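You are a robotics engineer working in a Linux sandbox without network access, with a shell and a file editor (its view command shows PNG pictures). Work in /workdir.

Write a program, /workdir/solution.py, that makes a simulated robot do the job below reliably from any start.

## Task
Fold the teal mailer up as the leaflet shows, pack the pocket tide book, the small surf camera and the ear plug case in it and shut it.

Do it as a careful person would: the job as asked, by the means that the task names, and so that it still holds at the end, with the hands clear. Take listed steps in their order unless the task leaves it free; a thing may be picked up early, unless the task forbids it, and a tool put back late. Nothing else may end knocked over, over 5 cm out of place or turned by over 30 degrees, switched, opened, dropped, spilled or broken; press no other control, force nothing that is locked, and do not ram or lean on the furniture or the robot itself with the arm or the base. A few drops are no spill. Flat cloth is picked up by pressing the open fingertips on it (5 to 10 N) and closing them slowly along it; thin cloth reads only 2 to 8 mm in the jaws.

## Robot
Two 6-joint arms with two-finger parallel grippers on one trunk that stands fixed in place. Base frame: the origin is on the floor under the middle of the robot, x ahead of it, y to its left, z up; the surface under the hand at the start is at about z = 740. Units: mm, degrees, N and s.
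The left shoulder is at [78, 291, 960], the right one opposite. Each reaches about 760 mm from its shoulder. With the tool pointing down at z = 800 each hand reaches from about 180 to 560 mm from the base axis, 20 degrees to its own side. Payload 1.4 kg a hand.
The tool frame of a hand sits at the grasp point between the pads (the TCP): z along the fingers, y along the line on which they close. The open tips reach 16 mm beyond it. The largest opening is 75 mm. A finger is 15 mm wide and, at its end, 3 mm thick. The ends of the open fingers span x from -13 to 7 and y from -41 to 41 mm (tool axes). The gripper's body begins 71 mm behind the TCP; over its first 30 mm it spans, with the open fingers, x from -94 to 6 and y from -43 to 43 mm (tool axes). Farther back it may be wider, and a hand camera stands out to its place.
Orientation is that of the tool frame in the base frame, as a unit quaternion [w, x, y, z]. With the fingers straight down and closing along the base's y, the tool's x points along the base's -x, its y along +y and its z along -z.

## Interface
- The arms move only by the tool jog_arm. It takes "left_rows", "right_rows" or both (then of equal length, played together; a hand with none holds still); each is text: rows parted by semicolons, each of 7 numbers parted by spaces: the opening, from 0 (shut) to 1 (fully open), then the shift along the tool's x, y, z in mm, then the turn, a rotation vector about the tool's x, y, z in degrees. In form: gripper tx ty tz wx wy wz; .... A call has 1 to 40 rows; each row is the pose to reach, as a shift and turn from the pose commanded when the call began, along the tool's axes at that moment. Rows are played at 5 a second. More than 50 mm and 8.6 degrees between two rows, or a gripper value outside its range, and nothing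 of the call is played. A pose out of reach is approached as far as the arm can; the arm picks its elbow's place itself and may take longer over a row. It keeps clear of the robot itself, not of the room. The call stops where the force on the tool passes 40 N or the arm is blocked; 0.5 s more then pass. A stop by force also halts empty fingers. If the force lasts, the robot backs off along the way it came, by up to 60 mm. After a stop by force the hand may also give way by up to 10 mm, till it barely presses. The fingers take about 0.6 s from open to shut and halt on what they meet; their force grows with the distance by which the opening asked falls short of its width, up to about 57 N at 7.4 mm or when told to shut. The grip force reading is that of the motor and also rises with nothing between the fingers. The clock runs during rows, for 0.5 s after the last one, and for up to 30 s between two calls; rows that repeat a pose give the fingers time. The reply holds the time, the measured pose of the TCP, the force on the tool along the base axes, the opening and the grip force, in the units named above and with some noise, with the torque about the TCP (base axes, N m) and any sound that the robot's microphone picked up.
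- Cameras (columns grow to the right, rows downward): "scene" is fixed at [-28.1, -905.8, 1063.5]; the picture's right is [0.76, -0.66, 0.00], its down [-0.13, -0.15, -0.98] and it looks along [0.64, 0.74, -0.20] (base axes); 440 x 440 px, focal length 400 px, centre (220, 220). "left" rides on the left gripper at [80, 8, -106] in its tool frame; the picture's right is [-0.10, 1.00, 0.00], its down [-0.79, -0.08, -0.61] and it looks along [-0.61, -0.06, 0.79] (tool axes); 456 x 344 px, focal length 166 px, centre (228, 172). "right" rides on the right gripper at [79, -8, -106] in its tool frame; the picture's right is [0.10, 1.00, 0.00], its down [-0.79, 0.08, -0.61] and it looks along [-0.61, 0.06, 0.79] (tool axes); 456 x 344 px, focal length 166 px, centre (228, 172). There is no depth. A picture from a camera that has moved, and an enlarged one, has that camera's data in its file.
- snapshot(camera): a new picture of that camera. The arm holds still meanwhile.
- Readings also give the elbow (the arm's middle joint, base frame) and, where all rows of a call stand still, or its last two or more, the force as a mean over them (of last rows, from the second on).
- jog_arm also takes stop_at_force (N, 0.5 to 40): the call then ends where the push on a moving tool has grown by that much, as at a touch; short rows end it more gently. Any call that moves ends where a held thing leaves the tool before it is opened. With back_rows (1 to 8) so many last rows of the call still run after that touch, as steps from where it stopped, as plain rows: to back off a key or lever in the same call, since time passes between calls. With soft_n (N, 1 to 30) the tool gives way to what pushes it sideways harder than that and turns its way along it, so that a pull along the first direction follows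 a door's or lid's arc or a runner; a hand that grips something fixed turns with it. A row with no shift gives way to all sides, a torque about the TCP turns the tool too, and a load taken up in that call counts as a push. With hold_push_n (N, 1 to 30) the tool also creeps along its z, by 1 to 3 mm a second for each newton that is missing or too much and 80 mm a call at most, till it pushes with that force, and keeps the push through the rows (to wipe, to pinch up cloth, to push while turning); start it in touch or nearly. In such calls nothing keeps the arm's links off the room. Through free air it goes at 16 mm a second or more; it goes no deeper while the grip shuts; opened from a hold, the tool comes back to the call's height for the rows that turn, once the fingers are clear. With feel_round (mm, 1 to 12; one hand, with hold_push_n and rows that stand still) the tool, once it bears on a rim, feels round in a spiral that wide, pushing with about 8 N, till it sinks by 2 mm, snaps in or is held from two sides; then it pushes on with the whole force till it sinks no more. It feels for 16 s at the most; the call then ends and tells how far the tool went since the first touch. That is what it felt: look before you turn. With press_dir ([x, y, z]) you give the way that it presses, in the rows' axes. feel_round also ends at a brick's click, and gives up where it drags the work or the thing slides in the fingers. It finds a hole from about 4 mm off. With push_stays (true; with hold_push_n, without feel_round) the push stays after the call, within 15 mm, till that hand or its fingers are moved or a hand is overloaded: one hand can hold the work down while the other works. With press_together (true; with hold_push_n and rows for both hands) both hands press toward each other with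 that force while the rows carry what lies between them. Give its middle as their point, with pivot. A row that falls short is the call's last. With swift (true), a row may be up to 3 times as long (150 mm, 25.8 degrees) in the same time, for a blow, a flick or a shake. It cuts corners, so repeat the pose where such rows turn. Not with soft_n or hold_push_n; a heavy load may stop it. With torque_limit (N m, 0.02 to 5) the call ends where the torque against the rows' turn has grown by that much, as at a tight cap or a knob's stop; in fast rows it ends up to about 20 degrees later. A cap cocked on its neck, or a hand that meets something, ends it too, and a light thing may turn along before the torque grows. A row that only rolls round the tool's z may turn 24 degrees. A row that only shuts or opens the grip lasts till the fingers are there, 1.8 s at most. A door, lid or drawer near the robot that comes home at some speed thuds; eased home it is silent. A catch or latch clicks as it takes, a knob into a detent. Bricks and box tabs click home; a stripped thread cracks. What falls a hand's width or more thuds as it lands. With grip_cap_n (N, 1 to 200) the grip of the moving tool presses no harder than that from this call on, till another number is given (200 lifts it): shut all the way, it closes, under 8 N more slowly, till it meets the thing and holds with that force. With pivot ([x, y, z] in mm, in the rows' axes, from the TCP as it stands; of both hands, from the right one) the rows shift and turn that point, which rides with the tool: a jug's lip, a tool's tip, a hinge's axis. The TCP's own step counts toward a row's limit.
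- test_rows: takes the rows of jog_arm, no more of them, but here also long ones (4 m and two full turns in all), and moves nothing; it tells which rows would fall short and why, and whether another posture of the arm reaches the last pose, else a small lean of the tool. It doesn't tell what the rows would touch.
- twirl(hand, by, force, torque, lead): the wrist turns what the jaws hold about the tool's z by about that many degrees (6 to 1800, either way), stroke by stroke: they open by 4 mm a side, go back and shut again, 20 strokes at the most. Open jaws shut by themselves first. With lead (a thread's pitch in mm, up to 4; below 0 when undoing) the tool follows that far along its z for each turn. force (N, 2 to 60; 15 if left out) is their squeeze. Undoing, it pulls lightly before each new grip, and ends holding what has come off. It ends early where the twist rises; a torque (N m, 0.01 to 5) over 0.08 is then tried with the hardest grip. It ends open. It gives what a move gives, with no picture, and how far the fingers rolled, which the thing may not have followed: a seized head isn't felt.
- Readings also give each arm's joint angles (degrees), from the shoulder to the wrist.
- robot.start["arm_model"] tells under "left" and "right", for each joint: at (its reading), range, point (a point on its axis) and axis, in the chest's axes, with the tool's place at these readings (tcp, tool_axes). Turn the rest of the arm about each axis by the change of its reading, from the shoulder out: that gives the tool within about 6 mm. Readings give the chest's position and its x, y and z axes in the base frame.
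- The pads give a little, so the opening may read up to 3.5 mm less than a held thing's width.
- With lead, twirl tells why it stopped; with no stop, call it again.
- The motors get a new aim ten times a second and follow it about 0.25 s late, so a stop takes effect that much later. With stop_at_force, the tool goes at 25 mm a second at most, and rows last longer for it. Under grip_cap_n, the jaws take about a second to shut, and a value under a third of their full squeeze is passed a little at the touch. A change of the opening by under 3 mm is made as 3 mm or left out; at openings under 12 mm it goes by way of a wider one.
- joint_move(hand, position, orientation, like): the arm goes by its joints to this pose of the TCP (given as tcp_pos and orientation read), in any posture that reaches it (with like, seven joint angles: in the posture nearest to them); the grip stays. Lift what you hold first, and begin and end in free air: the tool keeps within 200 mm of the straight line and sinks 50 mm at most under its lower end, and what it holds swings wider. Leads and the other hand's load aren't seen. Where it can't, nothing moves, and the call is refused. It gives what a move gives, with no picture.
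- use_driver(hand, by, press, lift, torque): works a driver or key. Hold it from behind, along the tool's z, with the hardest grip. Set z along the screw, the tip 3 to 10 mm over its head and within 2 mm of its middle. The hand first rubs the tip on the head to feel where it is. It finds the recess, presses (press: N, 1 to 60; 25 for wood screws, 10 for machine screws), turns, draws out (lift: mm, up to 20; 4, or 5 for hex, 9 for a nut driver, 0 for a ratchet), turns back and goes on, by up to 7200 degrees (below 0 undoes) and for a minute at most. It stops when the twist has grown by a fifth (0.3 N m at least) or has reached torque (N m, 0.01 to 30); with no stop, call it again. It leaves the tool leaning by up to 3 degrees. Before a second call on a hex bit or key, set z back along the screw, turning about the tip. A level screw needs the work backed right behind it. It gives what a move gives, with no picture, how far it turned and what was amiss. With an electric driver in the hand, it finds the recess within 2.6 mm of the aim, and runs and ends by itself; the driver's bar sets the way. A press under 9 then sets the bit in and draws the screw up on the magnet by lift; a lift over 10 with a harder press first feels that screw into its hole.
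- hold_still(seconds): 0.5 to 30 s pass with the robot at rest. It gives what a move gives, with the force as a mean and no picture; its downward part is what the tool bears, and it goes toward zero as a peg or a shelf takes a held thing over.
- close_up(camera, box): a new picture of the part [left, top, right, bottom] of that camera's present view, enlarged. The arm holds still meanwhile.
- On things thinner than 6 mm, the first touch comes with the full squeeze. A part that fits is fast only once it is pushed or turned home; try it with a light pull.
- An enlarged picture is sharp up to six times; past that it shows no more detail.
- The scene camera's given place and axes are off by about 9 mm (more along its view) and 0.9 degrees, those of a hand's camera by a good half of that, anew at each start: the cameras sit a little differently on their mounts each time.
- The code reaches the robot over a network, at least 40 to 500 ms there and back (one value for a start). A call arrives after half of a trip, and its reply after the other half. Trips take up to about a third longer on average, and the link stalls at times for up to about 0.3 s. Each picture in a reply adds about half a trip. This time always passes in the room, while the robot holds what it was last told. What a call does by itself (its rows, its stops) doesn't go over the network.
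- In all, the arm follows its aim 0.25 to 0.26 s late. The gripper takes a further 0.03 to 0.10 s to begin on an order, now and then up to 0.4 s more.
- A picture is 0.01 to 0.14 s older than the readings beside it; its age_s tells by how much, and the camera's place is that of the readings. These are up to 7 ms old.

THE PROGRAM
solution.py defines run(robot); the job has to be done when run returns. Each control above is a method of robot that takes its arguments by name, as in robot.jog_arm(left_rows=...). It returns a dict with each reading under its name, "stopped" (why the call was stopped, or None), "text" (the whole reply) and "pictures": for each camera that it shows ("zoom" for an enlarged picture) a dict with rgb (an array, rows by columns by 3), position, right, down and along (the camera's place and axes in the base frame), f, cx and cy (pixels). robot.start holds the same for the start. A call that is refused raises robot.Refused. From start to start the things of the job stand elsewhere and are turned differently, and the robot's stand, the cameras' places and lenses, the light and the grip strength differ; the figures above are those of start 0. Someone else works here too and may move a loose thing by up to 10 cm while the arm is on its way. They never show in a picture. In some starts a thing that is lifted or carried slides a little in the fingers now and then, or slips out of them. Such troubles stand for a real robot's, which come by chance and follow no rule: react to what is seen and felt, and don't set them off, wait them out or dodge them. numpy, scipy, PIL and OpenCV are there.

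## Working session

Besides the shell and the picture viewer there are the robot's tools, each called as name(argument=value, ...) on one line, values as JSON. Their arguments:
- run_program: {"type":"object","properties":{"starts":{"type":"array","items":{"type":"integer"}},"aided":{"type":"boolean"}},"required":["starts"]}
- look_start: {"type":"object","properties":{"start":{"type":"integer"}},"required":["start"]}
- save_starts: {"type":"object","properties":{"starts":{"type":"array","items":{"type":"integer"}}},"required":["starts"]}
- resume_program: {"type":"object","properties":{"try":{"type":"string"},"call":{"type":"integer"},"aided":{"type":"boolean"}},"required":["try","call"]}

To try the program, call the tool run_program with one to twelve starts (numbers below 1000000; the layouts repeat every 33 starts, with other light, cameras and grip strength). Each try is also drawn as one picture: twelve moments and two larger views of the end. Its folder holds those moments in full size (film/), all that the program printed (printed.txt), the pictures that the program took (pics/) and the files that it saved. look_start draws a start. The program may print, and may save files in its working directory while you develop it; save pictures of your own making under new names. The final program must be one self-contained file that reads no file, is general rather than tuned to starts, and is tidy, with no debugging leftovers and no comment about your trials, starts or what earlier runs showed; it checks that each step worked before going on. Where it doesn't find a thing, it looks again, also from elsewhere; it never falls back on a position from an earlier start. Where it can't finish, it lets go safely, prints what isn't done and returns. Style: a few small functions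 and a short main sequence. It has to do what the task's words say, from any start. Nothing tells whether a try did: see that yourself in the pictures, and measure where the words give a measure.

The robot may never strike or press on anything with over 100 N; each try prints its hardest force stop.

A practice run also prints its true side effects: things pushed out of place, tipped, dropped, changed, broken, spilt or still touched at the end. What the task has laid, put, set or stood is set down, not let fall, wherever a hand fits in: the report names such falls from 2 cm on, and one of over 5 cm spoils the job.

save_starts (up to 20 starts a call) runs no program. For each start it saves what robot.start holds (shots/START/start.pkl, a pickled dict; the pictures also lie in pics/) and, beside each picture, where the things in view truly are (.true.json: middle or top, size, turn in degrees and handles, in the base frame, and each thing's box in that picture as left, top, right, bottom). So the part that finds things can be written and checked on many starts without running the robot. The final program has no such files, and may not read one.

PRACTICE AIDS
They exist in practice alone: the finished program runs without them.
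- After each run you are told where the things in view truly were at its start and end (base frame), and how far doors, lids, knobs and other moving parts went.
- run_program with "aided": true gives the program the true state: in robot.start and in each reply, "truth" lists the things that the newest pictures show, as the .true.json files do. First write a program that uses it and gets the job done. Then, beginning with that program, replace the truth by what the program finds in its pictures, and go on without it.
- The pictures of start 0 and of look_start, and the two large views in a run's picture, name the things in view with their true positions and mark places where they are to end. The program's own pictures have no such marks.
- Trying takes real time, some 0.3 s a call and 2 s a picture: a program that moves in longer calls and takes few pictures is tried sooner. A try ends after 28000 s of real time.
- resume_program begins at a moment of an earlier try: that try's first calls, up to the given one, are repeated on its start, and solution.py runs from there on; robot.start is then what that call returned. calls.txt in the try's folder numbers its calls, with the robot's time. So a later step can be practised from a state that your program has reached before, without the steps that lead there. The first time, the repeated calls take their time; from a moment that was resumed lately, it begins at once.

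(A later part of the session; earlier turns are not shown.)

```bash
cd /workdir/dev; cat core.py main.py
```

```text
import copy
import re

import numpy as np
import cv2
from scipy.optimize import least_squares
from scipy.spatial.transform import Rotation

TABLE = 740.0
X, Y, Z = np.eye(3)
FLIP = np.diag([-1.0, 1.0, -1.0])
TIP = np.array([2.0, 0.0, 16.0])                      # middle of the fingers' ends, tool frame
LOW = np.array([-148, -88, 2, -88, 2, -118.0])
HIGH = np.array([173, 118, 175, 88, 178, 118.0])
STIFFNESS = np.array([80, 80, 80, 10, 10, 10.0])      # N m / rad
FRICTION = np.array([0.27, 0.95, 0.55, 0.45, 0.6, 0.45])  # degrees by which a moving joint trails
HULL = np.array([(0, 0, 0)] + [(x, y, z) for x in (-96, 4) for y in (-43, 43) for z in (-87, -180)]
                + [(100, y, z) for y in (-25, 25) for z in (-105, -150)])  # corners of the hand and its camera


class Trouble(Exception):
    """A step did not work."""


# ---------------------------------------------------------------- geometry

def vec(*values):
    return np.array(values, float)


def unit(v):
    return v / np.linalg.norm(v)


def turn(rotvec):
    """Rotation matrix of a rotation vector in degrees."""
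    return cv2.Rodrigues(np.radians(np.asarray(rotvec, float)))[0]


def turn_of(R):
    return np.degrees(Rotation.from_matrix(R).as_rotvec())


def pose(R=np.eye(3), p=(0, 0, 0)):
    T = np.eye(4)
    T[:3, :3], T[:3, 3] = R, p
    return T


def small(x):
    """Pose of a shift and a rotation vector."""
    return pose(turn(x[3:6]), x[:3])


def inv(T):
    return pose(T[:3, :3].T, -T[:3, :3].T @ T[:3, 3])


def apply(T, points):
    return np.asarray(points, float) @ T[:3, :3].T + T[:3, 3]


def yaw_of(T):
    return np.degrees(np.arctan2(T[1, 0], T[0, 0]))


def wrap(degrees):
    return (degrees + 180) % 360 - 180


def on_table(x, y, yaw):
    return pose(turn(yaw * Z), (x, y, TABLE))


def forward(side, q):
    """Pose of the fingers' ends, and the joints' points and axes."""
    R, p = np.eye(3), vec(60, 300 * side, 960)
    points, axes = [], []
    for axis, angle, link in zip((-side * Z, Y, Y, Y, side * X, side * Z), q - vec(0, 0, 90, 90, 90, 0),
                                 ((20, 0, 0), (0, 0, 264), (245, 0, 60), (0, 0, -74), (0, 0, 0), (-44, 0, -166.3))):
        points.append(p)
        axes.append(R @ axis)
        R = R @ turn(axis * angle)
        p = p + R @ link
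    return pose(R @ FLIP, p + R @ FLIP @ TIP), np.array(points), np.array(axes)


def inverse(side, T):
    """Joint angles for a pose of the fingers' ends; NaN where it is too far."""
    w = apply(T, -TIP - (44, 0, 166.3)) - (60, 300 * side, 960)
    swing = np.arctan2(w[1], w[0])
    pitch, tilt, roll = Rotation.from_matrix(turn(-np.degrees(swing) * Z) @ T[:3, :3] @ FLIP).as_euler("YXZ")
    r, z = np.hypot(w[0], w[1]) - 20 + 74 * np.sin(pitch), w[2] + 74 * np.cos(pitch)
    span, upper, fore = np.hypot(r, z), 264, np.hypot(245, 60)
    if not 100 < span < upper + fore:
        return np.full(6, np.nan)
    shoulder = np.arctan2(r, z) - np.arccos((upper ** 2 + span ** 2 - fore ** 2) / (2 * upper * span))
    elbow = np.pi - np.arccos((upper ** 2 + fore ** 2 - span ** 2) / (2 * upper * fore)) + np.arctan2(60, 245)
    return np.degrees([-side * swing, shoulder, elbow, pitch - shoulder - elbow + np.pi,
                       side * tilt + np.pi / 2, side * roll])


def between(A, B, share):
    R = A[:3, :3] @ turn(share * turn_of(A[:3, :3].T @ B[:3, :3]))
    return pose(R, A[:3, 3] + share * (B[:3, 3] - A[:3, 3]))


# ---------------------------------------------------------------- arms

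class Arm:
    """One arm, moved in true coordinates: its calibration, friction and give are allowed for."""

    def __init__(self, robot, name):
        self.robot, self.name, self.side = robot, name, 1 if name == "left" else -1
        self.errors = np.zeros(18)          # joint offsets, base shift and turn, camera turn, hand shift
        self.stated = self.lens = None      # the camera's pose in the frame of the fingers' ends, as told and as found
        self.read(robot.start)
        self.sent = self.sensed
        self.aim, self.opening = self.at, self.width
        self.force, self.drag = np.zeros(3), np.zeros(6)
        self.taken_at = None                # where the thing in the jaws was picked up
        self.bearing = np.zeros(3)          # where on the hand the force acts

    def read(self, reply):
        w, x, y, z = reply[self.name + "_orientation"]
        self.sensed = pose(Rotation.from_quat([x, y, z, w]).as_matrix(), reply[self.name + "_tcp_pos"]) @ pose(p=TIP)
        self.q = inverse(self.side, self.sensed)
        self.width = reply[self.name + "_grip_width"]

    def true_pose(self, q, errors):
        return self.mount(errors) @ forward(self.side, q + errors[:6])[0] @ pose(p=errors[15:])

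    def mount(self, errors):
        foot = pose(p=(60, 300 * self.side, 900))
        return foot @ small(errors[6:12]) @ inv(foot)

    @property
    def at(self):
        return self.true_pose(self.q, self.errors)

    def camera(self, q):
        return self.true_pose(q, self.errors) @ pose(turn(self.errors[12:15])) @ self.lens

    def joints(self, T):
        return inverse(self.side, inv(self.mount(self.errors)) @ T @ pose(p=-self.errors[15:])) - self.errors[:6]

    def reaches(self, T, elbow=32):
        q, hull = self.joints(T), apply(T, HULL)
        on_body = (hull[:, 0] < 185) & (hull[:, 2] < 860) & (np.abs(hull[:, 1]) < 470)
        return bool(np.all((q > LOW + 5) & (q < HIGH - 5)) and q[2] > elbow and not on_body.any())

    def within(self, T):
        """The pose, tilted about the fingers' ends as far as the arm needs to get there."""
        across = unit(np.cross(Z, T[:3, 3] - (60, 300 * self.side, 0)))
        for angle in sorted(range(-40, 41, 2), key=abs):
            for axis in (T[:3, 1], across):
                tilted = pose(turn(angle * axis) @ T[:3, :3], T[:3, 3])
                if self.reaches(tilted):
                    return tilted
        raise Trouble(f"the {self.name} hand cannot reach {T[:3, 3].round()}")

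    def command(self, T, force, before):
        """The pose to command so that the fingers' ends come to T and push with this force."""
        q = self.joints(T)
        if np.isnan(q).any():
            raise Trouble(f"the {self.name} hand cannot reach {T[:3, 3].round()}")
        self.drag = np.clip(self.drag + np.nan_to_num(q - self.joints(before)) / 0.25, -1, 1)
        tool, points, axes = forward(self.side, q)
        torque = np.cross(axes, apply(tool, self.bearing) - points) @ force / 1000
        return forward(self.side, q + np.degrees(torque / STIFFNESS) + FRICTION * self.drag)[0]

    def plan(self, way, speed):
        """Commanded poses and openings, row by row, along way points (pose, opening, force)."""
        rows = []
        for point in way:
            T, opening, force = (tuple(point) + (None, None))[:3] if isinstance(point, tuple) else (point, None, None)
            opening = self.opening if opening is None else opening
            force = np.zeros(3) if force is None else np.asarray(force, float)
            T, A, F, before = self.within(T), self.aim, self.force, self.aim
            travel = np.linalg.norm(T[:3, 3] - A[:3, 3] + (force - F) * (2, 2, 1.2))
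            twist = np.linalg.norm(turn_of(A[:3, :3].T @ T[:3, :3]))
            count = int(np.ceil(max(travel / (speed / 5), twist / (speed / 12), (twist + 1.4 * np.linalg.norm(force - F)) / 5, 1)))
            for k in range(1, count + 1):
                step = between(A, T, k / count)
                rows.append((self.command(step, F + (force - F) * k / count, before), opening))
                before = step
            self.aim, self.opening, self.force = T, opening, force
        return rows

    def text(self, rows):
        back = inv(self.sent @ pose(p=-TIP))
        steps = [(back @ T @ pose(p=-TIP), opening) for T, opening in rows]
        return "; ".join(" ".join(f"{v:.3f}" for v in (min(opening / 75, 1), *T[:3, 3], *turn_of(T[:3, :3])))
                         for T, opening in steps)

    def move(self, *way, speed=120, rest=1, **options):
        return play({self: self.plan(way, speed)}, rest, **options)

    def follow(self, *way, speed=60, limit=3):
        """Push along way points (pose, opening, force) one by one, adding the force that the hand's lag calls for."""
        extra = np.zeros(3)
        for T, opening, force in way:
            self.move((T, opening, force + extra), speed=speed)
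            _, points, axes = forward(self.side, self.q)
            levers = np.cross(axes, self.sensed[:3, 3] - points)
            extra = extra + 0.6 * np.linalg.solve(levers.T / STIFFNESS @ levers / 1000, (self.aim - self.at)[:3, 3])
            extra *= limit / max(np.linalg.norm(extra), limit)

    def jump(self, T, settle=1.2):
        """Go by the joints, through free air; this also puts the commanded pose beyond doubt."""
        self.force, self.drag = np.zeros(3), np.zeros(6)
        T = self.within(T)
        q = self.joints(T)
        sent = forward(self.side, q)[0]
        x, y, z, w = Rotation.from_matrix(sent[:3, :3]).as_quat()
        reply = self.robot.joint_move(hand=self.name, position=apply(sent, -TIP).tolist(), orientation=[w, x, y, z],
                                      like=np.insert(q, 2, 0).tolist())
        self.sent, self.aim = sent, T
        self.wait(settle)
        if reply["stopped"]:
            self.give_up_aim()
            raise Trouble(reply["stopped"])

    def wait(self, seconds):
        reply = self.robot.hold_still(seconds=seconds)
        self.read(reply)
        watch(reply, [self])

    def relax(self):
        """Stop pushing: command the pose that the hand has."""
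        self.aim, self.force, self.bearing = self.at, np.zeros(3), np.zeros(3)
        play({self: [(between(self.sent, self.sensed, k / 5), self.opening) for k in range(1, 6)]}, 0)

    def give_up_aim(self):
        """After a stop, the robot's commanded pose is the measured one."""
        self.sent, self.aim, self.force = self.sensed, self.at, np.zeros(3)


def play(plans, rest=1, may_stop=False, **options):
    """Play the planned rows of one or both arms together; a stop is trouble unless it is allowed for."""
    count = max(len(rows) for rows in plans.values()) + rest
    plans = {arm: rows + rows[-1:] * (count - len(rows)) for arm, rows in plans.items()}
    first = next(iter(plans))
    both = (first, first.other)
    for _ in range(20):
        reply = first.robot.jog_arm(**{arm.name + "_rows": arm.text(rows[:40]) for arm, rows in plans.items()}, **options)
        for arm in both:
            arm.read(reply)
        stop = reply["stopped"] or ""
        short = max(map(float, sum(re.findall(r"short by ([\d.]+) mm and ([\d.]+)", reply["text"]), ("0",))))
        if "left the tool" in stop and first.taken_at is None:      # the card sprang out of the jaws: go on from there
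            done = min(int(re.search(r"row (\d+)", stop)[1]), len(plans[first])) - 1
            left = len(plans[first]) - done
            for arm in both:
                rows = plans[arm][done:] if arm in plans else [(arm.sent, arm.opening)] * left
                arm.sent = arm.sensed
                plans[arm] = [(between(arm.sent, rows[0][0], share), rows[0][1]) for share in (0.25, 0.5, 0.75)] + rows
        elif stop or short > 5:
            for arm in both if stop else plans:
                arm.give_up_aim()
            if may_stop:
                watch(reply, list(plans))
                return reply
            raise Trouble(stop or "a hand fell short of its way") from watch(reply, list(plans))
        else:
            for arm, rows in plans.items():
                arm.sent, plans[arm] = rows[:40][-1][0], rows[40:]
        watch(reply, list(plans))
        if not plans[first]:
            return reply
    raise Trouble("a move was stopped again and again")


def both_arms(robot):
    left, right = Arm(robot, "left"), Arm(robot, "right")
    left.other, right.other = right, left
    return left, right


# ---------------------------------------------------------------- the job

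class Job:
    """The arms and what is known of the things on the table."""

    def __init__(self, robot):
        self.robot, self.arms = robot, both_arms(robot)
        self.mailer, self.edge, self.wood, self.places = None, None, None, {}
        self.coming, self.height, self.from_side, self.tries = {}, 0, False, 0

    def expect(self, angles, height=0, from_side=False):
        """Note which creases the step at hand changes, to what, and how to look at them; give the frame to work in."""
        self.coming, self.height, self.from_side = angles, height, from_side
        return Station(self.mailer)

    def enough(self, angle):
        """The angle that a fold must have; a little less will do after two tries."""
        return angle - 5 * (self.tries > 1)

    def see(self):
        """Look at the mailer with both hands' cameras, and measure its place and the creases at hand."""
        views = []
        for arm in self.arms:
            park(arm.other)
            arm.jump(viewpoint(arm, self.mailer, self.height))
            views.append(look(arm, UPPER if self.coming or self.mailer["back"] > 45 else WHOLE))
            if self.from_side:
                arm.jump(raised(side_point(arm, self.mailer), 80), 0.5)
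                arm.move(side_point(arm, self.mailer), rest=5)
                views.append(look(arm, UPPER))
                arm.move(raised(arm.aim, 80), rest=0)
        park(self.arms[1])
        self.mailer = compare(self, views, fit_mailer(views, self.mailer, self.coming))
        return self.mailer

    def withdraw(self):
        """Set down what is carried, let go and bring both hands clear, whatever stops a single move."""
        for arm in 2 * sorted(self.arms, key=lambda arm: -arm.at[2, 2]):
            self.attempt(arm.relax)
            if arm.taken_at is not None and arm.width > 30:
                self.attempt(put_back, arm)
            arm.taken_at = None
            if arm.at[2, 3] < TABLE + 225:
                opening = min(arm.width + 14, 75) if arm.width > 1.5 else 0
                self.attempt(arm.move, (arm.at, opening), rest=3, grip_cap_n=200)
                for back, up in ((12, 0), (28, 40), (20, 60)):
                    self.attempt(arm.move, (raised(backed(arm.at, back), up), opening), speed=60, rest=0)
            self.attempt(park, arm)

    def attempt(self, action, *details, **options):
        """What an action gives, or None where it ran into trouble."""
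        try:
            return action(*details, **options)
        except Exception as trouble:
            note("TROUBLE", getattr(action, "__name__", ""), trouble if isinstance(trouble, (Trouble, self.robot.Refused)) else __import__("traceback").format_exc()[-600:])

    def achieve(self, what, step, *details):
        """Repeat a step, from a safe state, till it tells that it worked."""
        self.coming, self.height, self.from_side = {}, 0, False
        for self.tries in range(5):
            worked = self.attempt(step, self, *details)
            if worked:
                return note("OK", what, "t%.0f" % _LAST["t"])
            note("AGAIN", what)
            if worked is None:
                self.withdraw()
                if self.mailer:
                    self.attempt(self.see)
        raise Trouble(what)


def look_round(job):
    job.mailer, views = survey(job.arms)
    job.wood = wood_colour(views)
    job.edge = table_edge(views, job.wood)
    job.places = {name: spot(name, views, job.edge, job.wood) for name in SIZES}
    surveyed(job)
    return True


def find(job, name, packing=False):
    """The arm for a thing, and its grasp as seen from just above it (None where it cannot be had so)."""
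    place = job.places[name]
    for _ in range(6):
        if place is None:
            place = spot(name, [view for arm in job.arms for view in overview(arm)], job.edge, job.wood)
            if place is None:
                continue
        arm = job.arms[0 if place[1] > 40 else 1]
        T, width = grasp(arm, name, place, packing) if len(place) == 3 else (None, 0)
        if arm.width < 70:
            arm.move((arm.aim, 75), rest=3)
        above = gripping(arm, vec(*place[:2], TABLE + 15), np.degrees(np.arctan2(place[1] - 300 * arm.side, place[0] - 60)), 5)
        before, place = place, locate(name, hover(arm, above if T is None else T), place, job.wood)
        job.places[name] = place
        if place is not None and len(before) == 3 and np.linalg.norm(place[:2] - before[:2]) < 15:
            item_truth(job, name, place)
            return arm, *grasp(arm, name, place, packing)
    raise Trouble(f"the {name} was not found")


def waiting_place(job, arm, name):
    """A free place at the side, from which the thing can be packed later."""
    others = [place[:2] for other, place in job.places.items() if other != name and place is not None]
    x = max(job.edge + 90, 345)
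    for place in [(x + ahead, aside) for aside in ((560, 650) if arm.side > 0 else (-340, -420)) for ahead in (0, 100)]:
        if all(np.linalg.norm(vec(*place) - other) > 92 for other in others):
            return vec(*place, 90 if name == "camera" else 0)
    raise Trouble(f"there is no room for the {name}")


def set_aside(job, name, anyway=False):
    """Take a thing out of the space that folding needs."""
    if not anyway and job.places[name] is not None and not -315 < job.places[name][1] < 535:
        return True
    arm, T, width = find(job, name)
    if T is None:
        raise Trouble(f"the {name} is out of reach")
    goal, place = waiting_place(job, arm, name), job.places[name]
    hand = np.degrees(np.arctan2(T[1, 1], T[0, 1])) - 90
    job.places[name] = None
    take(arm, name, T, width)
    down = on_table(*goal[:2], (90 if width == 40 else 0) - hand) @ inv(on_table(*place[:2], 0)) @ T
    arm.move(raised(T, 30), raised(down, 30), speed=150)
    set_down(arm, down)
    job.places[name] = goal
    park(arm)
    return True


def bring_blank(job):
    """Slide the flat blank, stroke by stroke, to where it is folded, lid to the left."""
    ahead = max(job.edge - 248, 0)
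    goal, turning = vec(400 + ahead, 80 - 0.6 * ahead, 0), vec(405 + ahead, 135 - ahead, 0)
    for _ in range(6):
        mailer = job.see()
        place = vec(mailer["x"], mailer["y"], wrap(mailer["yaw"]))
        if np.all(np.abs(place - goal) < (18, 25, 8)):
            return True
        corners, places = stroke(job.arms, place, goal if abs(place[2]) < 30 else turning, job.edge)
        if corners is None:
            return np.all(np.abs(place - goal) < (40, 70, 20))
        note("stroke", place, places[-1])
        slide(job.arms, corners, places, job.edge)
        job.mailer = Mailer(*places[-1])
    return False


def loosen_front(job):
    if job.mailer["front"] < 11:
        break_front(*job.arms, job.expect({"front": 18}))
    return job.see()["front"] >= 11


def raise_back(job):
    if job.mailer["back"] < 78:
        fold_back(*job.arms, job.expect({"back": 86}), job.mailer["back"])
        job.mailer = job.mailer.but({("back ear", 1): -15, ("back ear", -1): -15})
    return job.see()["back"] >= 78


def raise_front(job):
    if job.mailer["front"] < job.enough(80):
        fold_front(*job.arms[::-1], job.expect({"front": 86, "back": 84}), 13 + 3 * job.tries)
    return job.see()["front"] >= job.enough(80)


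def face_front(job):
    """See to it that the mailer stands in its working place, with its front wall toward the robot."""
    goal = Mailer(max(job.edge + 112, 432), 95, -90)

    def in_place():
        ahead, aside = (job.mailer.frame - goal.frame)[:2, 3]
        return -20 < ahead < 45 and abs(aside) < 30 and abs(wrap(job.mailer["yaw"] + 90)) < 7

    if not in_place():
        job.expect({})
        set_mailer(job.arms[0], job.mailer, goal.frame)
        job.mailer = job.mailer.but({name: goal[name] for name in ("x", "y", "yaw")})
        job.see()
    return in_place()


def facing(job, step, *details):
    return face_front(job) and step(job, *details)


def fold_ears(job, arm):
    """Fold the two ears on the arm's side in, and set the walls upright again."""
    ears = [("front ear", -arm.side), ("back ear", -arm.side)]
    station = job.expect({**dict.fromkeys(ears, 90), "front": 84, "back": 88}, from_side=True)
    hold_floor(arm.other, station)
    for end, ear in zip((-1, 1), ears):
        if job.mailer[ear] < job.enough(87):
            fold_ear(arm, station, end, 155 + 4 * end + 3 * job.tries)
        erect(arm, station, end)
    park(arm)
    release_floor(arm.other, station)
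    mailer = job.see()
    return min(mailer[ear] for ear in ears) >= job.enough(87) and min(mailer["front"], mailer["back"]) >= job.enough(81)


def raise_outer(job, arm):
    outer = ("outer", -arm.side)
    station = job.expect({outer: 33, "back": job.mailer["back"]})
    if job.mailer[outer] < 20:
        hold_floor(arm.other, station)
        raise_side(arm, station)
        park(arm)
        release_floor(arm.other, station)
    return job.see()[outer] >= 20


def roll_inner(job, arm):
    """Fold a side wall's inner half down over the ears, till its tabs hold it."""
    wall = [(part, -arm.side) for part in ("outer", "top", "inner")]
    station = job.expect({**dict.fromkeys(wall, 90), "back": 89})
    if job.mailer[wall[0]] < 84:
        hold_floor(arm.other, station)
        roll_wall(arm, station)
        release_floor(arm.other, station)
        if not job.attempt(lock_wall, arm, station):
            hold_floor(arm.other, station)      # a loose wall clings to the jaws
            arm.move((arm.at, 75), rest=3, grip_cap_n=200)
            raise Trouble("the tabs did not click")
        job.mailer = job.mailer.but({"front": 89})
        if job.see()[wall[0]] < 84:
            return False
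    job.mailer = job.mailer.but(dict.fromkeys(wall + [(ear, -arm.side) for ear in ("front ear", "back ear")], 90))
    return True


def pack(job, name):
    if not (job.tries and lies_in(name, job.arms[0], Station(job.mailer), job.wood)):
        arm, T, width = find(job, name, packing=True)
        if T is None:
            set_aside(job, name, anyway=True)
            return False
        job.places[name] = None
        take(arm, name, T, width)
        stow(arm, Station(job.mailer), name)
    found = lies_in(name, job.arms[0], Station(job.see()), job.wood)
    for each in SIZES if name == "camera" else (): item_truth(job, each, None)
    return found


def bend_tuck(job):
    station = job.expect({"lid": 0, "tuck": 78}, 130)
    if job.mailer["tuck"] < job.enough(68):
        hold_wall(job.arms[0], station)
        fold_tuck(job.arms[1], station, 138 + 4 * job.tries)
        park(job.arms[1])
        release_wall(job.arms[0])
    return job.see()["tuck"] >= job.enough(68)


def bend_wing(job, arm):
    wing = ("wing", -arm.side)
    station = job.expect({"lid": 0, "tuck": job.mailer["tuck"], wing: 95}, 130)
    if job.mailer[wing] < job.enough(86):
        hold_wall(arm.other, station)
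        fold_wing(arm, station, 156 + 5 * job.tries)
        park(arm)
        release_wall(arm.other)
    return job.see()[wing] >= job.enough(86)


def shut(job):
    shut_lid(job.arms[0], job.expect({"lid": 90, "tuck": 90}, from_side=True), job.mailer["lid"], job.mailer["tuck"])
    return job.see()["lid"] > 86


def steps(job):
    left, right = job.arms
    yield "finding the mailer", look_round
    for name in sorted(SIZES, key=lambda name: 0 if job.places[name] is None else -abs(job.places[name][1])):
        yield f"setting the {name} aside", set_aside, name
    yield "placing the blank", bring_blank
    yield "loosening the front wall", loosen_front
    yield "raising the back wall", raise_back
    yield "raising the front wall", raise_front
    yield "turning the mailer", face_front
    for what, step, arms in (("ears", fold_ears, (left, right)), ("outer wall", raise_outer, (right, left)), ("inner wall", roll_inner, (left, right))):
        for arm in arms:
            yield f"folding the {arm.name} {what}", facing, step, arm
    for name in SIZES:
        yield f"packing the {name}", facing, pack, name
    yield "folding the tuck flap", facing, bend_tuck
    for arm in (right, left):
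        yield f"folding the lid's {arm.name} wing", facing, bend_wing, arm
    yield "shutting the lid", shut


def run(robot):
    job = Job(robot)
    try:
        for step in staged(job, steps(job)):
            job.achieve(*step)
    except Trouble as trouble:
        job.withdraw()
        print(f"Not done: {trouble}, and the steps after it.")
```

```bash
cd /workdir/dev; cat model.py vis.py survey.py
```

```text
# ---------------------------------------------------------------- the mailer

BOARD = 2.8


def box(x0, x1, y0, y1):
    return [(x0, y0), (x1, y0), (x1, y1), (x0, y1)]


def panels():
    """Each panel's parent, a point on its crease, the way it extends from there, and its outline.

    The mailer's frame lies under the middle of its floor: x to its right, y toward the lid."""
    tuck = [(75, 221.7), (75, 258), (72, 269), (65, 276), (55, 279)]
    table = {"floor": (None, (0, 0), X, box(-90.7, 90.7, -54, 54)),
             "front": ("floor", (0, -54), -Y, box(-87.4, 87.4, -117, -54)),
             "back": ("floor", (0, 54), Y, box(-87.4, 87.4, 54, 117)),
             "lid": ("back", (0, 117), Y, box(-80.5, 80.5, 117, 221.7)),
             "tuck": ("lid", (0, 221.7), Y, tuck + [(-x, y) for x, y in tuck[::-1]])}
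    ear = vec((87.4, 57.5), (133, 57.5), (136, 60), (136, 100), (111, 113.5), (87.4, 115))
    wing = vec((80, 118), (92, 121), (105, 130), (118, 144), (131, 163), (131, 196), (80, 213))
    inner = vec((160.5, -51), (222.5, -49), (222.5, 49), (160.5, 51))
    for s in (1, -1):
        for name, parent, crease, shape in (("front ear", "front", 87.4, ear * (1, -1)), ("back ear", "back", 87.4, ear),
                                            ("wing", "lid", 79.6, wing), ("outer", "floor", 90.7, box(90.7, 153.8, -56, 56)),
                                            ("top", ("outer", s), 153.8, box(153.8, 160.5, -52, 52)),
                                            ("inner", ("top", s), 160.5, inner)):
            table[name, s] = (parent, (s * crease, 0), s * X, np.asarray(shape) * (s, 1))
    return {name: (parent, vec(*at, BOARD / 2), way, np.c_[shape, np.full(len(shape), BOARD / 2)])
            for name, (parent, at, way, shape) in table.items()}


PANELS = panels()
CREASES = [name for name in PANELS if name != "floor"]


class Mailer:
    """Where the mailer lies and how far each crease is folded."""

    def __init__(self, x, y, yaw):
        self.state = {"x": x, "y": y, "yaw": yaw, **{name: 0.0 for name in CREASES}}

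    def __getitem__(self, name):
        return self.state[name]

    def but(self, changes):
        other = Mailer(0, 0, 0)
        other.state = {**self.state, **changes}
        return other

    @property
    def frame(self):
        return on_table(self["x"], self["y"], self["yaw"])

    def poses(self):
        """For each panel, the pose that takes its points on the flat blank to where they are now."""
        poses = {"floor": self.frame}
        for name in CREASES:
            parent, at, way, _ = PANELS[name]
            R = turn(self[name] * vec(way[1], -way[0], 0))
            poses[name] = poses[parent] @ pose(R, at - R @ at)
        return poses

    def shapes(self):
        return {name: apply(T, PANELS[name][3]) for name, T in self.poses().items()}


def rim_points(step=6):
    """Points along the edges of all panels: their panel, place, and the way out of the panel."""
    owners, points, outs = [], [], []
    for index, (_, _, _, shape) in enumerate(PANELS.values()):
        for a, b in zip(shape, np.roll(shape, -1, 0)):
            count, out = int(np.linalg.norm(b - a) / step), unit(np.cross(b - a, Z))
            for k in range(count):
                owners.append(index)
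                points.append(a + (b - a) * (k + 0.5) / count)
                outs.append(out * np.sign(out @ (a - shape.mean(0))))
    return np.array(owners), np.array(points), np.array(outs)


RIM_OWNER, RIM, RIM_OUT = rim_points()


def rim(mailer, points=RIM):
    """Where these points, one for each of the rim's, are on the folded mailer."""
    T = np.array(list(mailer.poses().values()))[RIM_OWNER]
    return np.einsum("nij,...nj->...ni", T[:, :3, :3], points) + T[:, :3, 3]


# ---------------------------------------------------------------- seeing

WHOLE, UPPER = (0, 0, 456, 344), (114, 0, 342, 172)     # parts of a hand camera's view; the upper is free of the hand


def camera_pose(picture):
    return pose(np.array([picture["right"], picture["down"], picture["along"]]).T, picture["position"])


class View:
    """A picture and the place from which it was taken."""

    def __init__(self, picture, at):
        self.rgb = np.array(picture["rgb"], np.float32)
        self.f, self.centre, self.at = picture["f"], vec(picture["cx"], picture["cy"]) - 0.5, at

    def pixels(self, points, at=None):
        local = apply(inv(self.at if at is None else at), points)
        return self.centre + self.f * local[..., :2] / np.maximum(local[..., 2:], 1e-3)

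    def colours(self, pixels):
        """Colours at a 2-D array of pixels; NaN outside of the picture and on the hand."""
        pixels = np.clip(pixels, -9, 9999).astype(np.float32)
        return cv2.remap(self.rgb, pixels[..., 0], pixels[..., 1], cv2.INTER_LINEAR, borderValue=(np.nan,) * 3)

    def on_plane(self, pixel, z):
        ray = self.at[:3, :3] @ vec(*(pixel - self.centre) / self.f, 1)
        return self.at[:3, 3] + ray * (z - self.at[2, 3]) / ray[2]


def look(arm, part=WHOLE):
    """What a hand's camera sees, with the hand itself blanked out."""
    if part == WHOLE:
        reply = arm.robot.snapshot(camera=arm.name)
    else:
        reply = arm.robot.close_up(camera=arm.name, box=list(part))
    picture = reply["pictures"][arm.name if part == WHOLE else "zoom"]
    q = inverse(arm.side, camera_pose(picture) @ inv(arm.stated))
    view = View(picture, arm.camera(q))
    view.arm, view.q = arm, q
    finger = vec((8, -3, 3), (-6, -3, 3), (8, 6, 3), (-6, 6, 3), (10, -3, -78), (-95, -3, -78), (10, 28, -78), (10, 20, -50))
    palm = [(x, y, -75) for x, y in ((12, -64), (12, 64), (-400, -300), (-400, 300))]
    for shape in (palm, *[(finger + Y * arm.width / 2) * (1, side, 1) for side in (1, -1)]):
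        cv2.fillConvexPoly(view.rgb, cv2.convexHull(view.pixels(shape, arm.lens).astype(np.int32)), (np.nan,) * 3)
    return view if keep(view, reply) else view


def tealness(rgb):
    return (rgb[..., 1] - rgb[..., 0]) / (rgb[..., 1] + rgb[..., 0] + 20)


def sight_fingers(arm, zooms):
    """Set the camera's place on the hand by where the ends of the open fingers show in enlarged pictures."""
    view = View(zooms[0], arm.stated)
    light = cv2.GaussianBlur(np.max([np.asarray(zoom["rgb"], np.float32).max(2) for zoom in zooms], 0), (0, 0), 1)
    labels = cv2.connectedComponents((light < 0.6 * np.percentile(light, 5) + 0.4 * np.median(light)).astype(np.uint8))[1]
    ends, found = vec((4.5, -38.4, 0), (4.5, 38.4, 0)), []
    for half in np.array_split(labels[-1], 2):
        rows, columns = np.nonzero(labels == np.bincount(half[half > 0], minlength=1).argmax())
        found.append((columns[rows <= rows.min() + 1].mean(), rows.min()))
    fit = least_squares(lambda shift: (view.pixels(ends + shift) - found).ravel(), np.zeros(3))
    note("sight", fit.x, fit.fun)
    if np.linalg.norm(fit.x) > 26 or np.abs(fit.fun).max() > 5:
        raise Trouble(f"the {arm.name} camera does not show its fingers")
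    arm.lens = pose(p=-fit.x) @ arm.stated


def depth(eye, points, mailer):
    """How far behind each point the line of sight through it first meets the mailer."""
    first = np.full(len(points), np.inf)
    for name, T in mailer.poses().items():
        shape, start, ends = PANELS[name][3], apply(inv(T), eye), apply(inv(T), points)
        share = (BOARD / 2 * (1 + np.sign(start[2])) - start[2]) / (ends[:, 2] - start[2] + 1e-9)
        at = start[:2] + share[:, None] * (ends[:, :2] - start[:2])
        sides = np.roll(shape, -1, 0)[:, :2] - shape[:, :2]
        cross = sides[:, 0] * (at[:, None, 1] - shape[:, 1]) - sides[:, 1] * (at[:, None, 0] - shape[:, 0])
        first = np.where((share > 0) & (np.all(cross >= 0, 1) | np.all(cross <= 0, 1)), np.minimum(first, share), first)
    return (first - 1) * np.linalg.norm(points - eye, axis=1)


def trace(view, mailer, span):
    """Match the panels' edges to borders of teal at most span pixels off.

    For each rim point: its place on the face in view, the border's pixel and normal, and the evidence (-1 to 1)."""
    eye = view.at[:3, 3]
    points, above = rim(mailer, np.array([RIM, RIM + Z]))
    face = RIM + np.sign(np.sum((above - points) * (eye - points), 1))[:, None] * Z * BOARD / 2
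    pixels, along, within = view.pixels(rim(mailer, np.array([face, face + np.cross(RIM_OUT, Z), face - 4 * RIM_OUT])))
    normals = (along - pixels)[:, ::-1] * (1, -1)
    normals *= np.sign(np.sum(normals * (pixels - within), 1))[:, None] / (np.linalg.norm(normals, axis=1, keepdims=True) + 1e-9)
    width = max(int(span * 0.7), 4)
    steps = np.arange(-2 * span - width, 2 * span + width) / 2 + 0.25
    colours = view.colours(pixels[:, None] + steps[:, None] * normals[:, None])
    before, beyond = depth(eye, np.concatenate(rim(mailer, np.array([face - RIM_OUT, face + 5 * RIM_OUT]))), mailer).reshape(2, -1)
    seen = ~np.isnan(colours).any((1, 2)) & (before > -3) & (beyond > 8)
    means = np.lib.stride_tricks.sliding_window_view(np.nan_to_num(colours), width, 1).mean(-1)
    inner, outer = means[:, :-width], means[:, width:]
    offsets = np.arange(-2 * span, 2 * span + 1) / 2
    drop = np.clip((tealness(inner) - tealness(outer) - 0.08) / 0.1, 0, 1) * (tealness(inner) > 0.08)
    step = np.maximum((inner - outer) @ vec(-1, 1, 0), 0) * drop
    best = (step * (1 - 0.7 * (offsets / span) ** 2)).argmax(1)
    peak = np.maximum(step - 0.7 * step[np.arange(len(best)), best, None], 0) * (np.abs(offsets - offsets[best, None]) <= width / 2)
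    offset = peak @ offsets / (peak.sum(1) + 1e-9)
    evidence = drop[np.arange(len(best)), best] * (1 - (offset / span) ** 2) - (tealness(inner).max(1) < 0.08)
    return face, pixels + offset[:, None] * normals, normals, evidence * seen


def misses(view, mailer, traced, at):
    """By how many pixels the edges miss the borders that they were matched to."""
    face, found, normals, evidence = traced
    return np.sum((view.pixels(rim(mailer, face), at) - found) * normals, 1)[evidence > 0.2]


def place_camera(view, mailer):
    """Find where the camera truly is by the mailer's edges; tell whether they then fit well."""
    for span in (24, 14, 8, 5, 3):
        traced = trace(view, mailer, span)
        if np.sum(traced[3] > 0.2) < 60:
            return False
        fit = least_squares(lambda x: misses(view, mailer, traced, view.at @ small(x)), np.zeros(6), loss="cauchy", f_scale=span / 6)
        view.at = view.at @ small(fit.x)
    return np.mean(np.abs(fit.fun) < 1) > 0.55 and np.sum(traced[3] < -0.5) < 0.15 * len(fit.fun)


def refine(views, mailer, creases, spans):
    """Fit the mailer's place and these creases to the nearest borders, letting each camera shift a little."""
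    names, told = ["x", "y", "yaw", *creases], [view.at for view in views]
    start = np.r_[[mailer[name] for name in names], np.zeros(6 * len(views))]
    spread, x = np.r_[[15] * len(names), [2, 2, 2, 0.3, 0.3, 0.3] * len(views)], 0 * start

    def settle(x):
        for view, at, by in zip(views, told, x[len(names):].reshape(-1, 6)):
            view.at = at @ small(by)
        return mailer.but(dict(zip(names, start + x)))

    def misfit(x):
        moved = settle(x)
        miss = np.concatenate([misses(view, moved, traced, view.at) for view, traced in zip(views, traces)])
        return np.r_[x / spread, np.arctan(miss / 2) * 0.6]

    for span in spans:
        traces = [trace(view, settle(x), span) for view in views]
        x = least_squares(misfit, x, x_scale=spread, max_nfev=10).x
    return settle(x)


def agreement(views, mailer, span=5):
    return sum(trace(view, mailer, span)[3].sum() for view in views)


def cover(views, mailer):
    """By how many pixels the teal outweighs the rest within the mailer's silhouette."""
    shapes, total = mailer.shapes().values(), 0
    for view in views:
        mask = np.zeros(view.teal.shape, np.uint8)
        for shape in shapes:
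            cv2.fillConvexPoly(mask, (np.clip(view.pixels(shape), -3000, 3000) * 8).astype(np.int32), 1, shift=4)
        total += 4 * view.teal[mask > 0].sum()
    return total


def climb(views, mailer, names, steps):
    """Change these of the mailer's measures, by ever smaller steps, while its silhouette fits better."""
    best = cover(views, mailer)
    for step in steps:
        before = -np.inf
        while best > before + 50:
            before = best
            for name in names:
                for change in vec(step, -step) * (1 if name in ("x", "y") else 0.5):
                    moved = mailer.but({name: mailer[name] + change})
                    score = cover(views, moved)
                    if score > best + 15:
                        best, mailer = score, moved
                        break
    return mailer


def scan(views, mailer, name):
    """The angle of a crease, over its whole range, that fits best."""
    trials = [mailer.but({name: angle}) for angle in range(-20, 130 if name == "tuck" or "ear" in name[0] or name[0] == "wing" else 101, 3)]
    return max(trials, key=lambda m: cover(views, m) / 40 + agreement(views, m) - abs(m[name] - mailer[name]) / 50)


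def fit_mailer(views, before, expected):
    """The mailer's place and the angles of the creases that were to change to the expected ones."""
    place, creases = ["x", "y", "yaw"], list(expected)
    for view in views:
        view.teal = np.nan_to_num(np.clip((tealness(view.rgb[::2, ::2]) - 0.06) / 0.06, -1, 1))
    fits = []
    for start in (before.but(expected), before)[:1 + bool(creases)]:
        mailer = climb(views, start, place, (32, 16, 8))
        for name in creases:
            mailer = max((mailer.but({name: angle}) for angle in (mailer[name], *range(0, 91, 15))), key=lambda m: cover(views, m) // 500)
        fits.append(climb(views, mailer, place + creases, (8, 4, 2)))
    mailer = max(fits, key=lambda m: cover(views, m) + 300 * (m is fits[0]))
    own = [climb([view], mailer, place[:2], (4, 2, 1)) for view in views]
    mailer = mailer.but({name: np.mean([each[name] for each in own]) for name in place[:2]})
    for view, each in zip(views, own):
        view.at = mailer.frame @ inv(each.frame) @ view.at
    mailer = refine(views, mailer, [], (6,))
    for name in creases:
        mailer = scan(views, mailer, name)
    return refine(views, mailer, creases, (6, 4))


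def table_map(views, feature, z, step):
    """Mean of a colour feature over the views, on a grid at height z: rows along x from 100, columns along y from -700."""
    grid = np.stack(np.meshgrid(np.arange(100, 850, step), np.arange(-700, 900, step), [z], indexing="ij"), -1)[:, :, 0]
    colours = np.array([view.colours(view.pixels(grid)) for view in views])
    seen = ~np.isnan(colours[..., 0])
    return (np.sum(feature(np.nan_to_num(colours)) * seen, 0) / (seen.sum(0) + 0.1)).astype(np.float32)


def find_blank(views, step=5):
    """The flat blank's place: where its shape best covers what is teal."""
    teal = table_map(views, lambda rgb: np.clip((tealness(rgb) - 0.06) / 0.08, -1, 1), TABLE + BOARD, step)
    teal, best = np.pad(teal, 64), (-np.inf,)
    for yaw in range(-180, 180, 4):
        stencil = np.zeros((129, 129), np.uint8)
        for shape in Mailer(0, 0, yaw).shapes().values():
            cv2.fillConvexPoly(stencil, np.round(shape[:, 1::-1] / step + 64).astype(np.int32), 1)
        stencil = 2.0 * stencil - cv2.dilate(stencil, np.ones((9, 9)))
        _, score, _, (column, row) = cv2.minMaxLoc(cv2.matchTemplate(teal, stencil.astype(np.float32), cv2.TM_CCORR))
        best = max(best, (score / np.abs(stencil).sum(), 100 + row * step, column * step - 700, yaw))
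    return Mailer(*best[1:]) if best[0] > 0.25 else None


def calibrate(arms, views, mailer):
    """Fit both arms' errors and the blank's place to views whose cameras were placed by the blank."""
    spread = vec(*[3] * 6, 3, 3, 3, 0.7, 0.7, 0.7, 0.5, 0.5, 0.5, 3, 3, 4)

    def misfit(x):
        blank, both = on_table(*x[:3]) @ inv(mailer.frame), x[3:].reshape(2, -1)
        rest = list(both / spread)
        for view in views:
            errors = both[arms.index(view.arm)]
            miss = inv(blank @ view.at @ inv(pose(turn(errors[12:15])) @ view.arm.lens)) @ view.arm.true_pose(view.q, errors)
            rest += [miss[:3, 3] / 1.2, turn_of(miss[:3, :3]) / 0.4]
        return np.concatenate(rest)

    fit = least_squares(misfit, np.r_[mailer["x"], mailer["y"], mailer["yaw"], arms[0].errors, arms[1].errors], loss="soft_l1", f_scale=1.5)
    for arm, errors in zip(arms, fit.x[3:].reshape(2, -1)):
        arm.errors = errors
        arm.aim = arm.at
    note("calibration", len(views), fit.x[3:21], fit.x[21:], fit.fun[36:].reshape(-1, 6).std(0) * [1.2, 1.2, 1.2, .4, .4, .4])
    return Mailer(*fit.x[:3])
def slanted(side, lean, pitch=0, roll=0):
    """Fingers down, leaning in from the arm's own side, tipped forward by pitch and rolled."""
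    return turn(-side * lean * X) @ turn(-pitch * Y) @ turn(-side * roll * Z) @ FLIP


def park(arm):
    T = pose(slanted(arm.side, 0, 5), (270, 380 * arm.side, 975))
    if np.abs(arm.aim - T).max() > 0.1:
        arm.jump(T, 0.5)


def overview(arm):
    """Three pictures that show all of the table on the arm's side."""
    views = []
    for pitch, x, z in ((-12, 290, 920), (20, 440, 1000)):
        arm.jump(pose(slanted(arm.side, 0, pitch), (x, 310 * arm.side, z)))
        views.append(look(arm))
    park(arm)
    arm.wait(0.7)
    return views + [look(arm)]


def viewpoint(arm, mailer, height=0):
    """A pose from which the camera looks down on the mailer, at a point this high above its floor."""
    R = turn(-35 * arm.side * Z) @ slanted(arm.side, 0, 14 + height / 7)
    x, y = np.clip((mailer["x"], mailer["y"]), (300, -150), (560, 300))
    return pose(R, (x - 55, y + 37 * arm.side, TABLE + 268))


def side_point(arm, mailer):
    """A pose from which the camera looks at the mailer from the side, low over the table."""
    return pose(turn(24 * arm.side * Z) @ slanted(arm.side, 70, 0, 90), (mailer["x"] - 5, mailer["y"] + 190 * arm.side, TABLE + 130))


def calibration_views(arm, mailer):
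    """Look at the flat blank from many postures."""
    middle = np.clip(apply(mailer.frame, (0, 60, 0)), (360, -40, 0), (470, 120, 999))
    poses = [pose(slanted(arm.side, lean, pitch, roll), middle + vec(*shift) * (1, arm.side, 1)) for lean, pitch, roll, shift in (
        (0, 0, 0, (-90, 60, 180)), (25, 20, 0, (-40, 0, 130)), (0, 25, 50, (-20, 70, 150)), (15, 0, 100, (0, 40, 140)),
        (50, 0, 85, (20, 20, 130)), (40, -10, 40, (-40, 60, 110)), (65, 15, 0, (-50, 90, 100)), (35, 0, -25, (-70, 10, 130)))]
    views, zooms = [], []
    arm.move((arm.aim, 75), rest=3)
    for T in poses + [viewpoint(arm, Mailer(*middle[:2], 0))]:
        arm.jump(T)
        zooms.append(arm.robot.close_up(camera=arm.name, box=[150, 102, 306, 220])["pictures"]["zoom"])
        views.append(look(arm))
    park(arm)
    sight_fingers(arm, zooms)
    return views


def wood_colour(views):
    """The colour of the bare table."""
    rgb = np.stack([table_map(views, lambda rgb: rgb[..., channel], TABLE, 8)[35:60, 20:160] for channel in range(3)], -1)
    return np.median(rgb[tealness(rgb) < -0.03], 0)


def is_wood(rgb, wood):
    red, green, blue = np.moveaxis(rgb / wood, -1, 0)
    return (red > 0.68) & (np.abs(green - red) < 0.2) & (blue < red + 0.35)


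def table_edge(views, wood):
    """How far ahead the table begins."""
    bare = table_map(views, lambda rgb: np.where(tealness(rgb) > 0.08, 0, is_wood(rgb, wood) - 0.5), TABLE, 4)[:75]
    return 104 + 4 * np.cumsum(bare[:, 110:290].sum(1)).argmin()


def survey(arms):
    """Find the flat blank and the table's edge, and calibrate both arms."""
    for arm in arms:
        arm.stated = arm.lens = inv(arm.sensed) @ camera_pose(arm.robot.start["pictures"][arm.name])
        park(arm)
    wide = [view for arm in arms for view in overview(arm)]
    mailer = find_blank(wide)
    if mailer is None:
        raise Trouble("the mailer is not in sight")
    views = [view for arm in arms for view in calibration_views(arm, mailer)]
    for _ in range(2):
        placed = [view for view in views if place_camera(view, mailer)]
        mailer = calibrate(arms, placed, mailer)
        for view in views + wide:
            view.at = view.arm.camera(view.q)
    if min(sum(view.arm is arm for view in placed) for arm in arms) < 6:
        raise Trouble("the mailer did not show clearly")
    return mailer, wide
```

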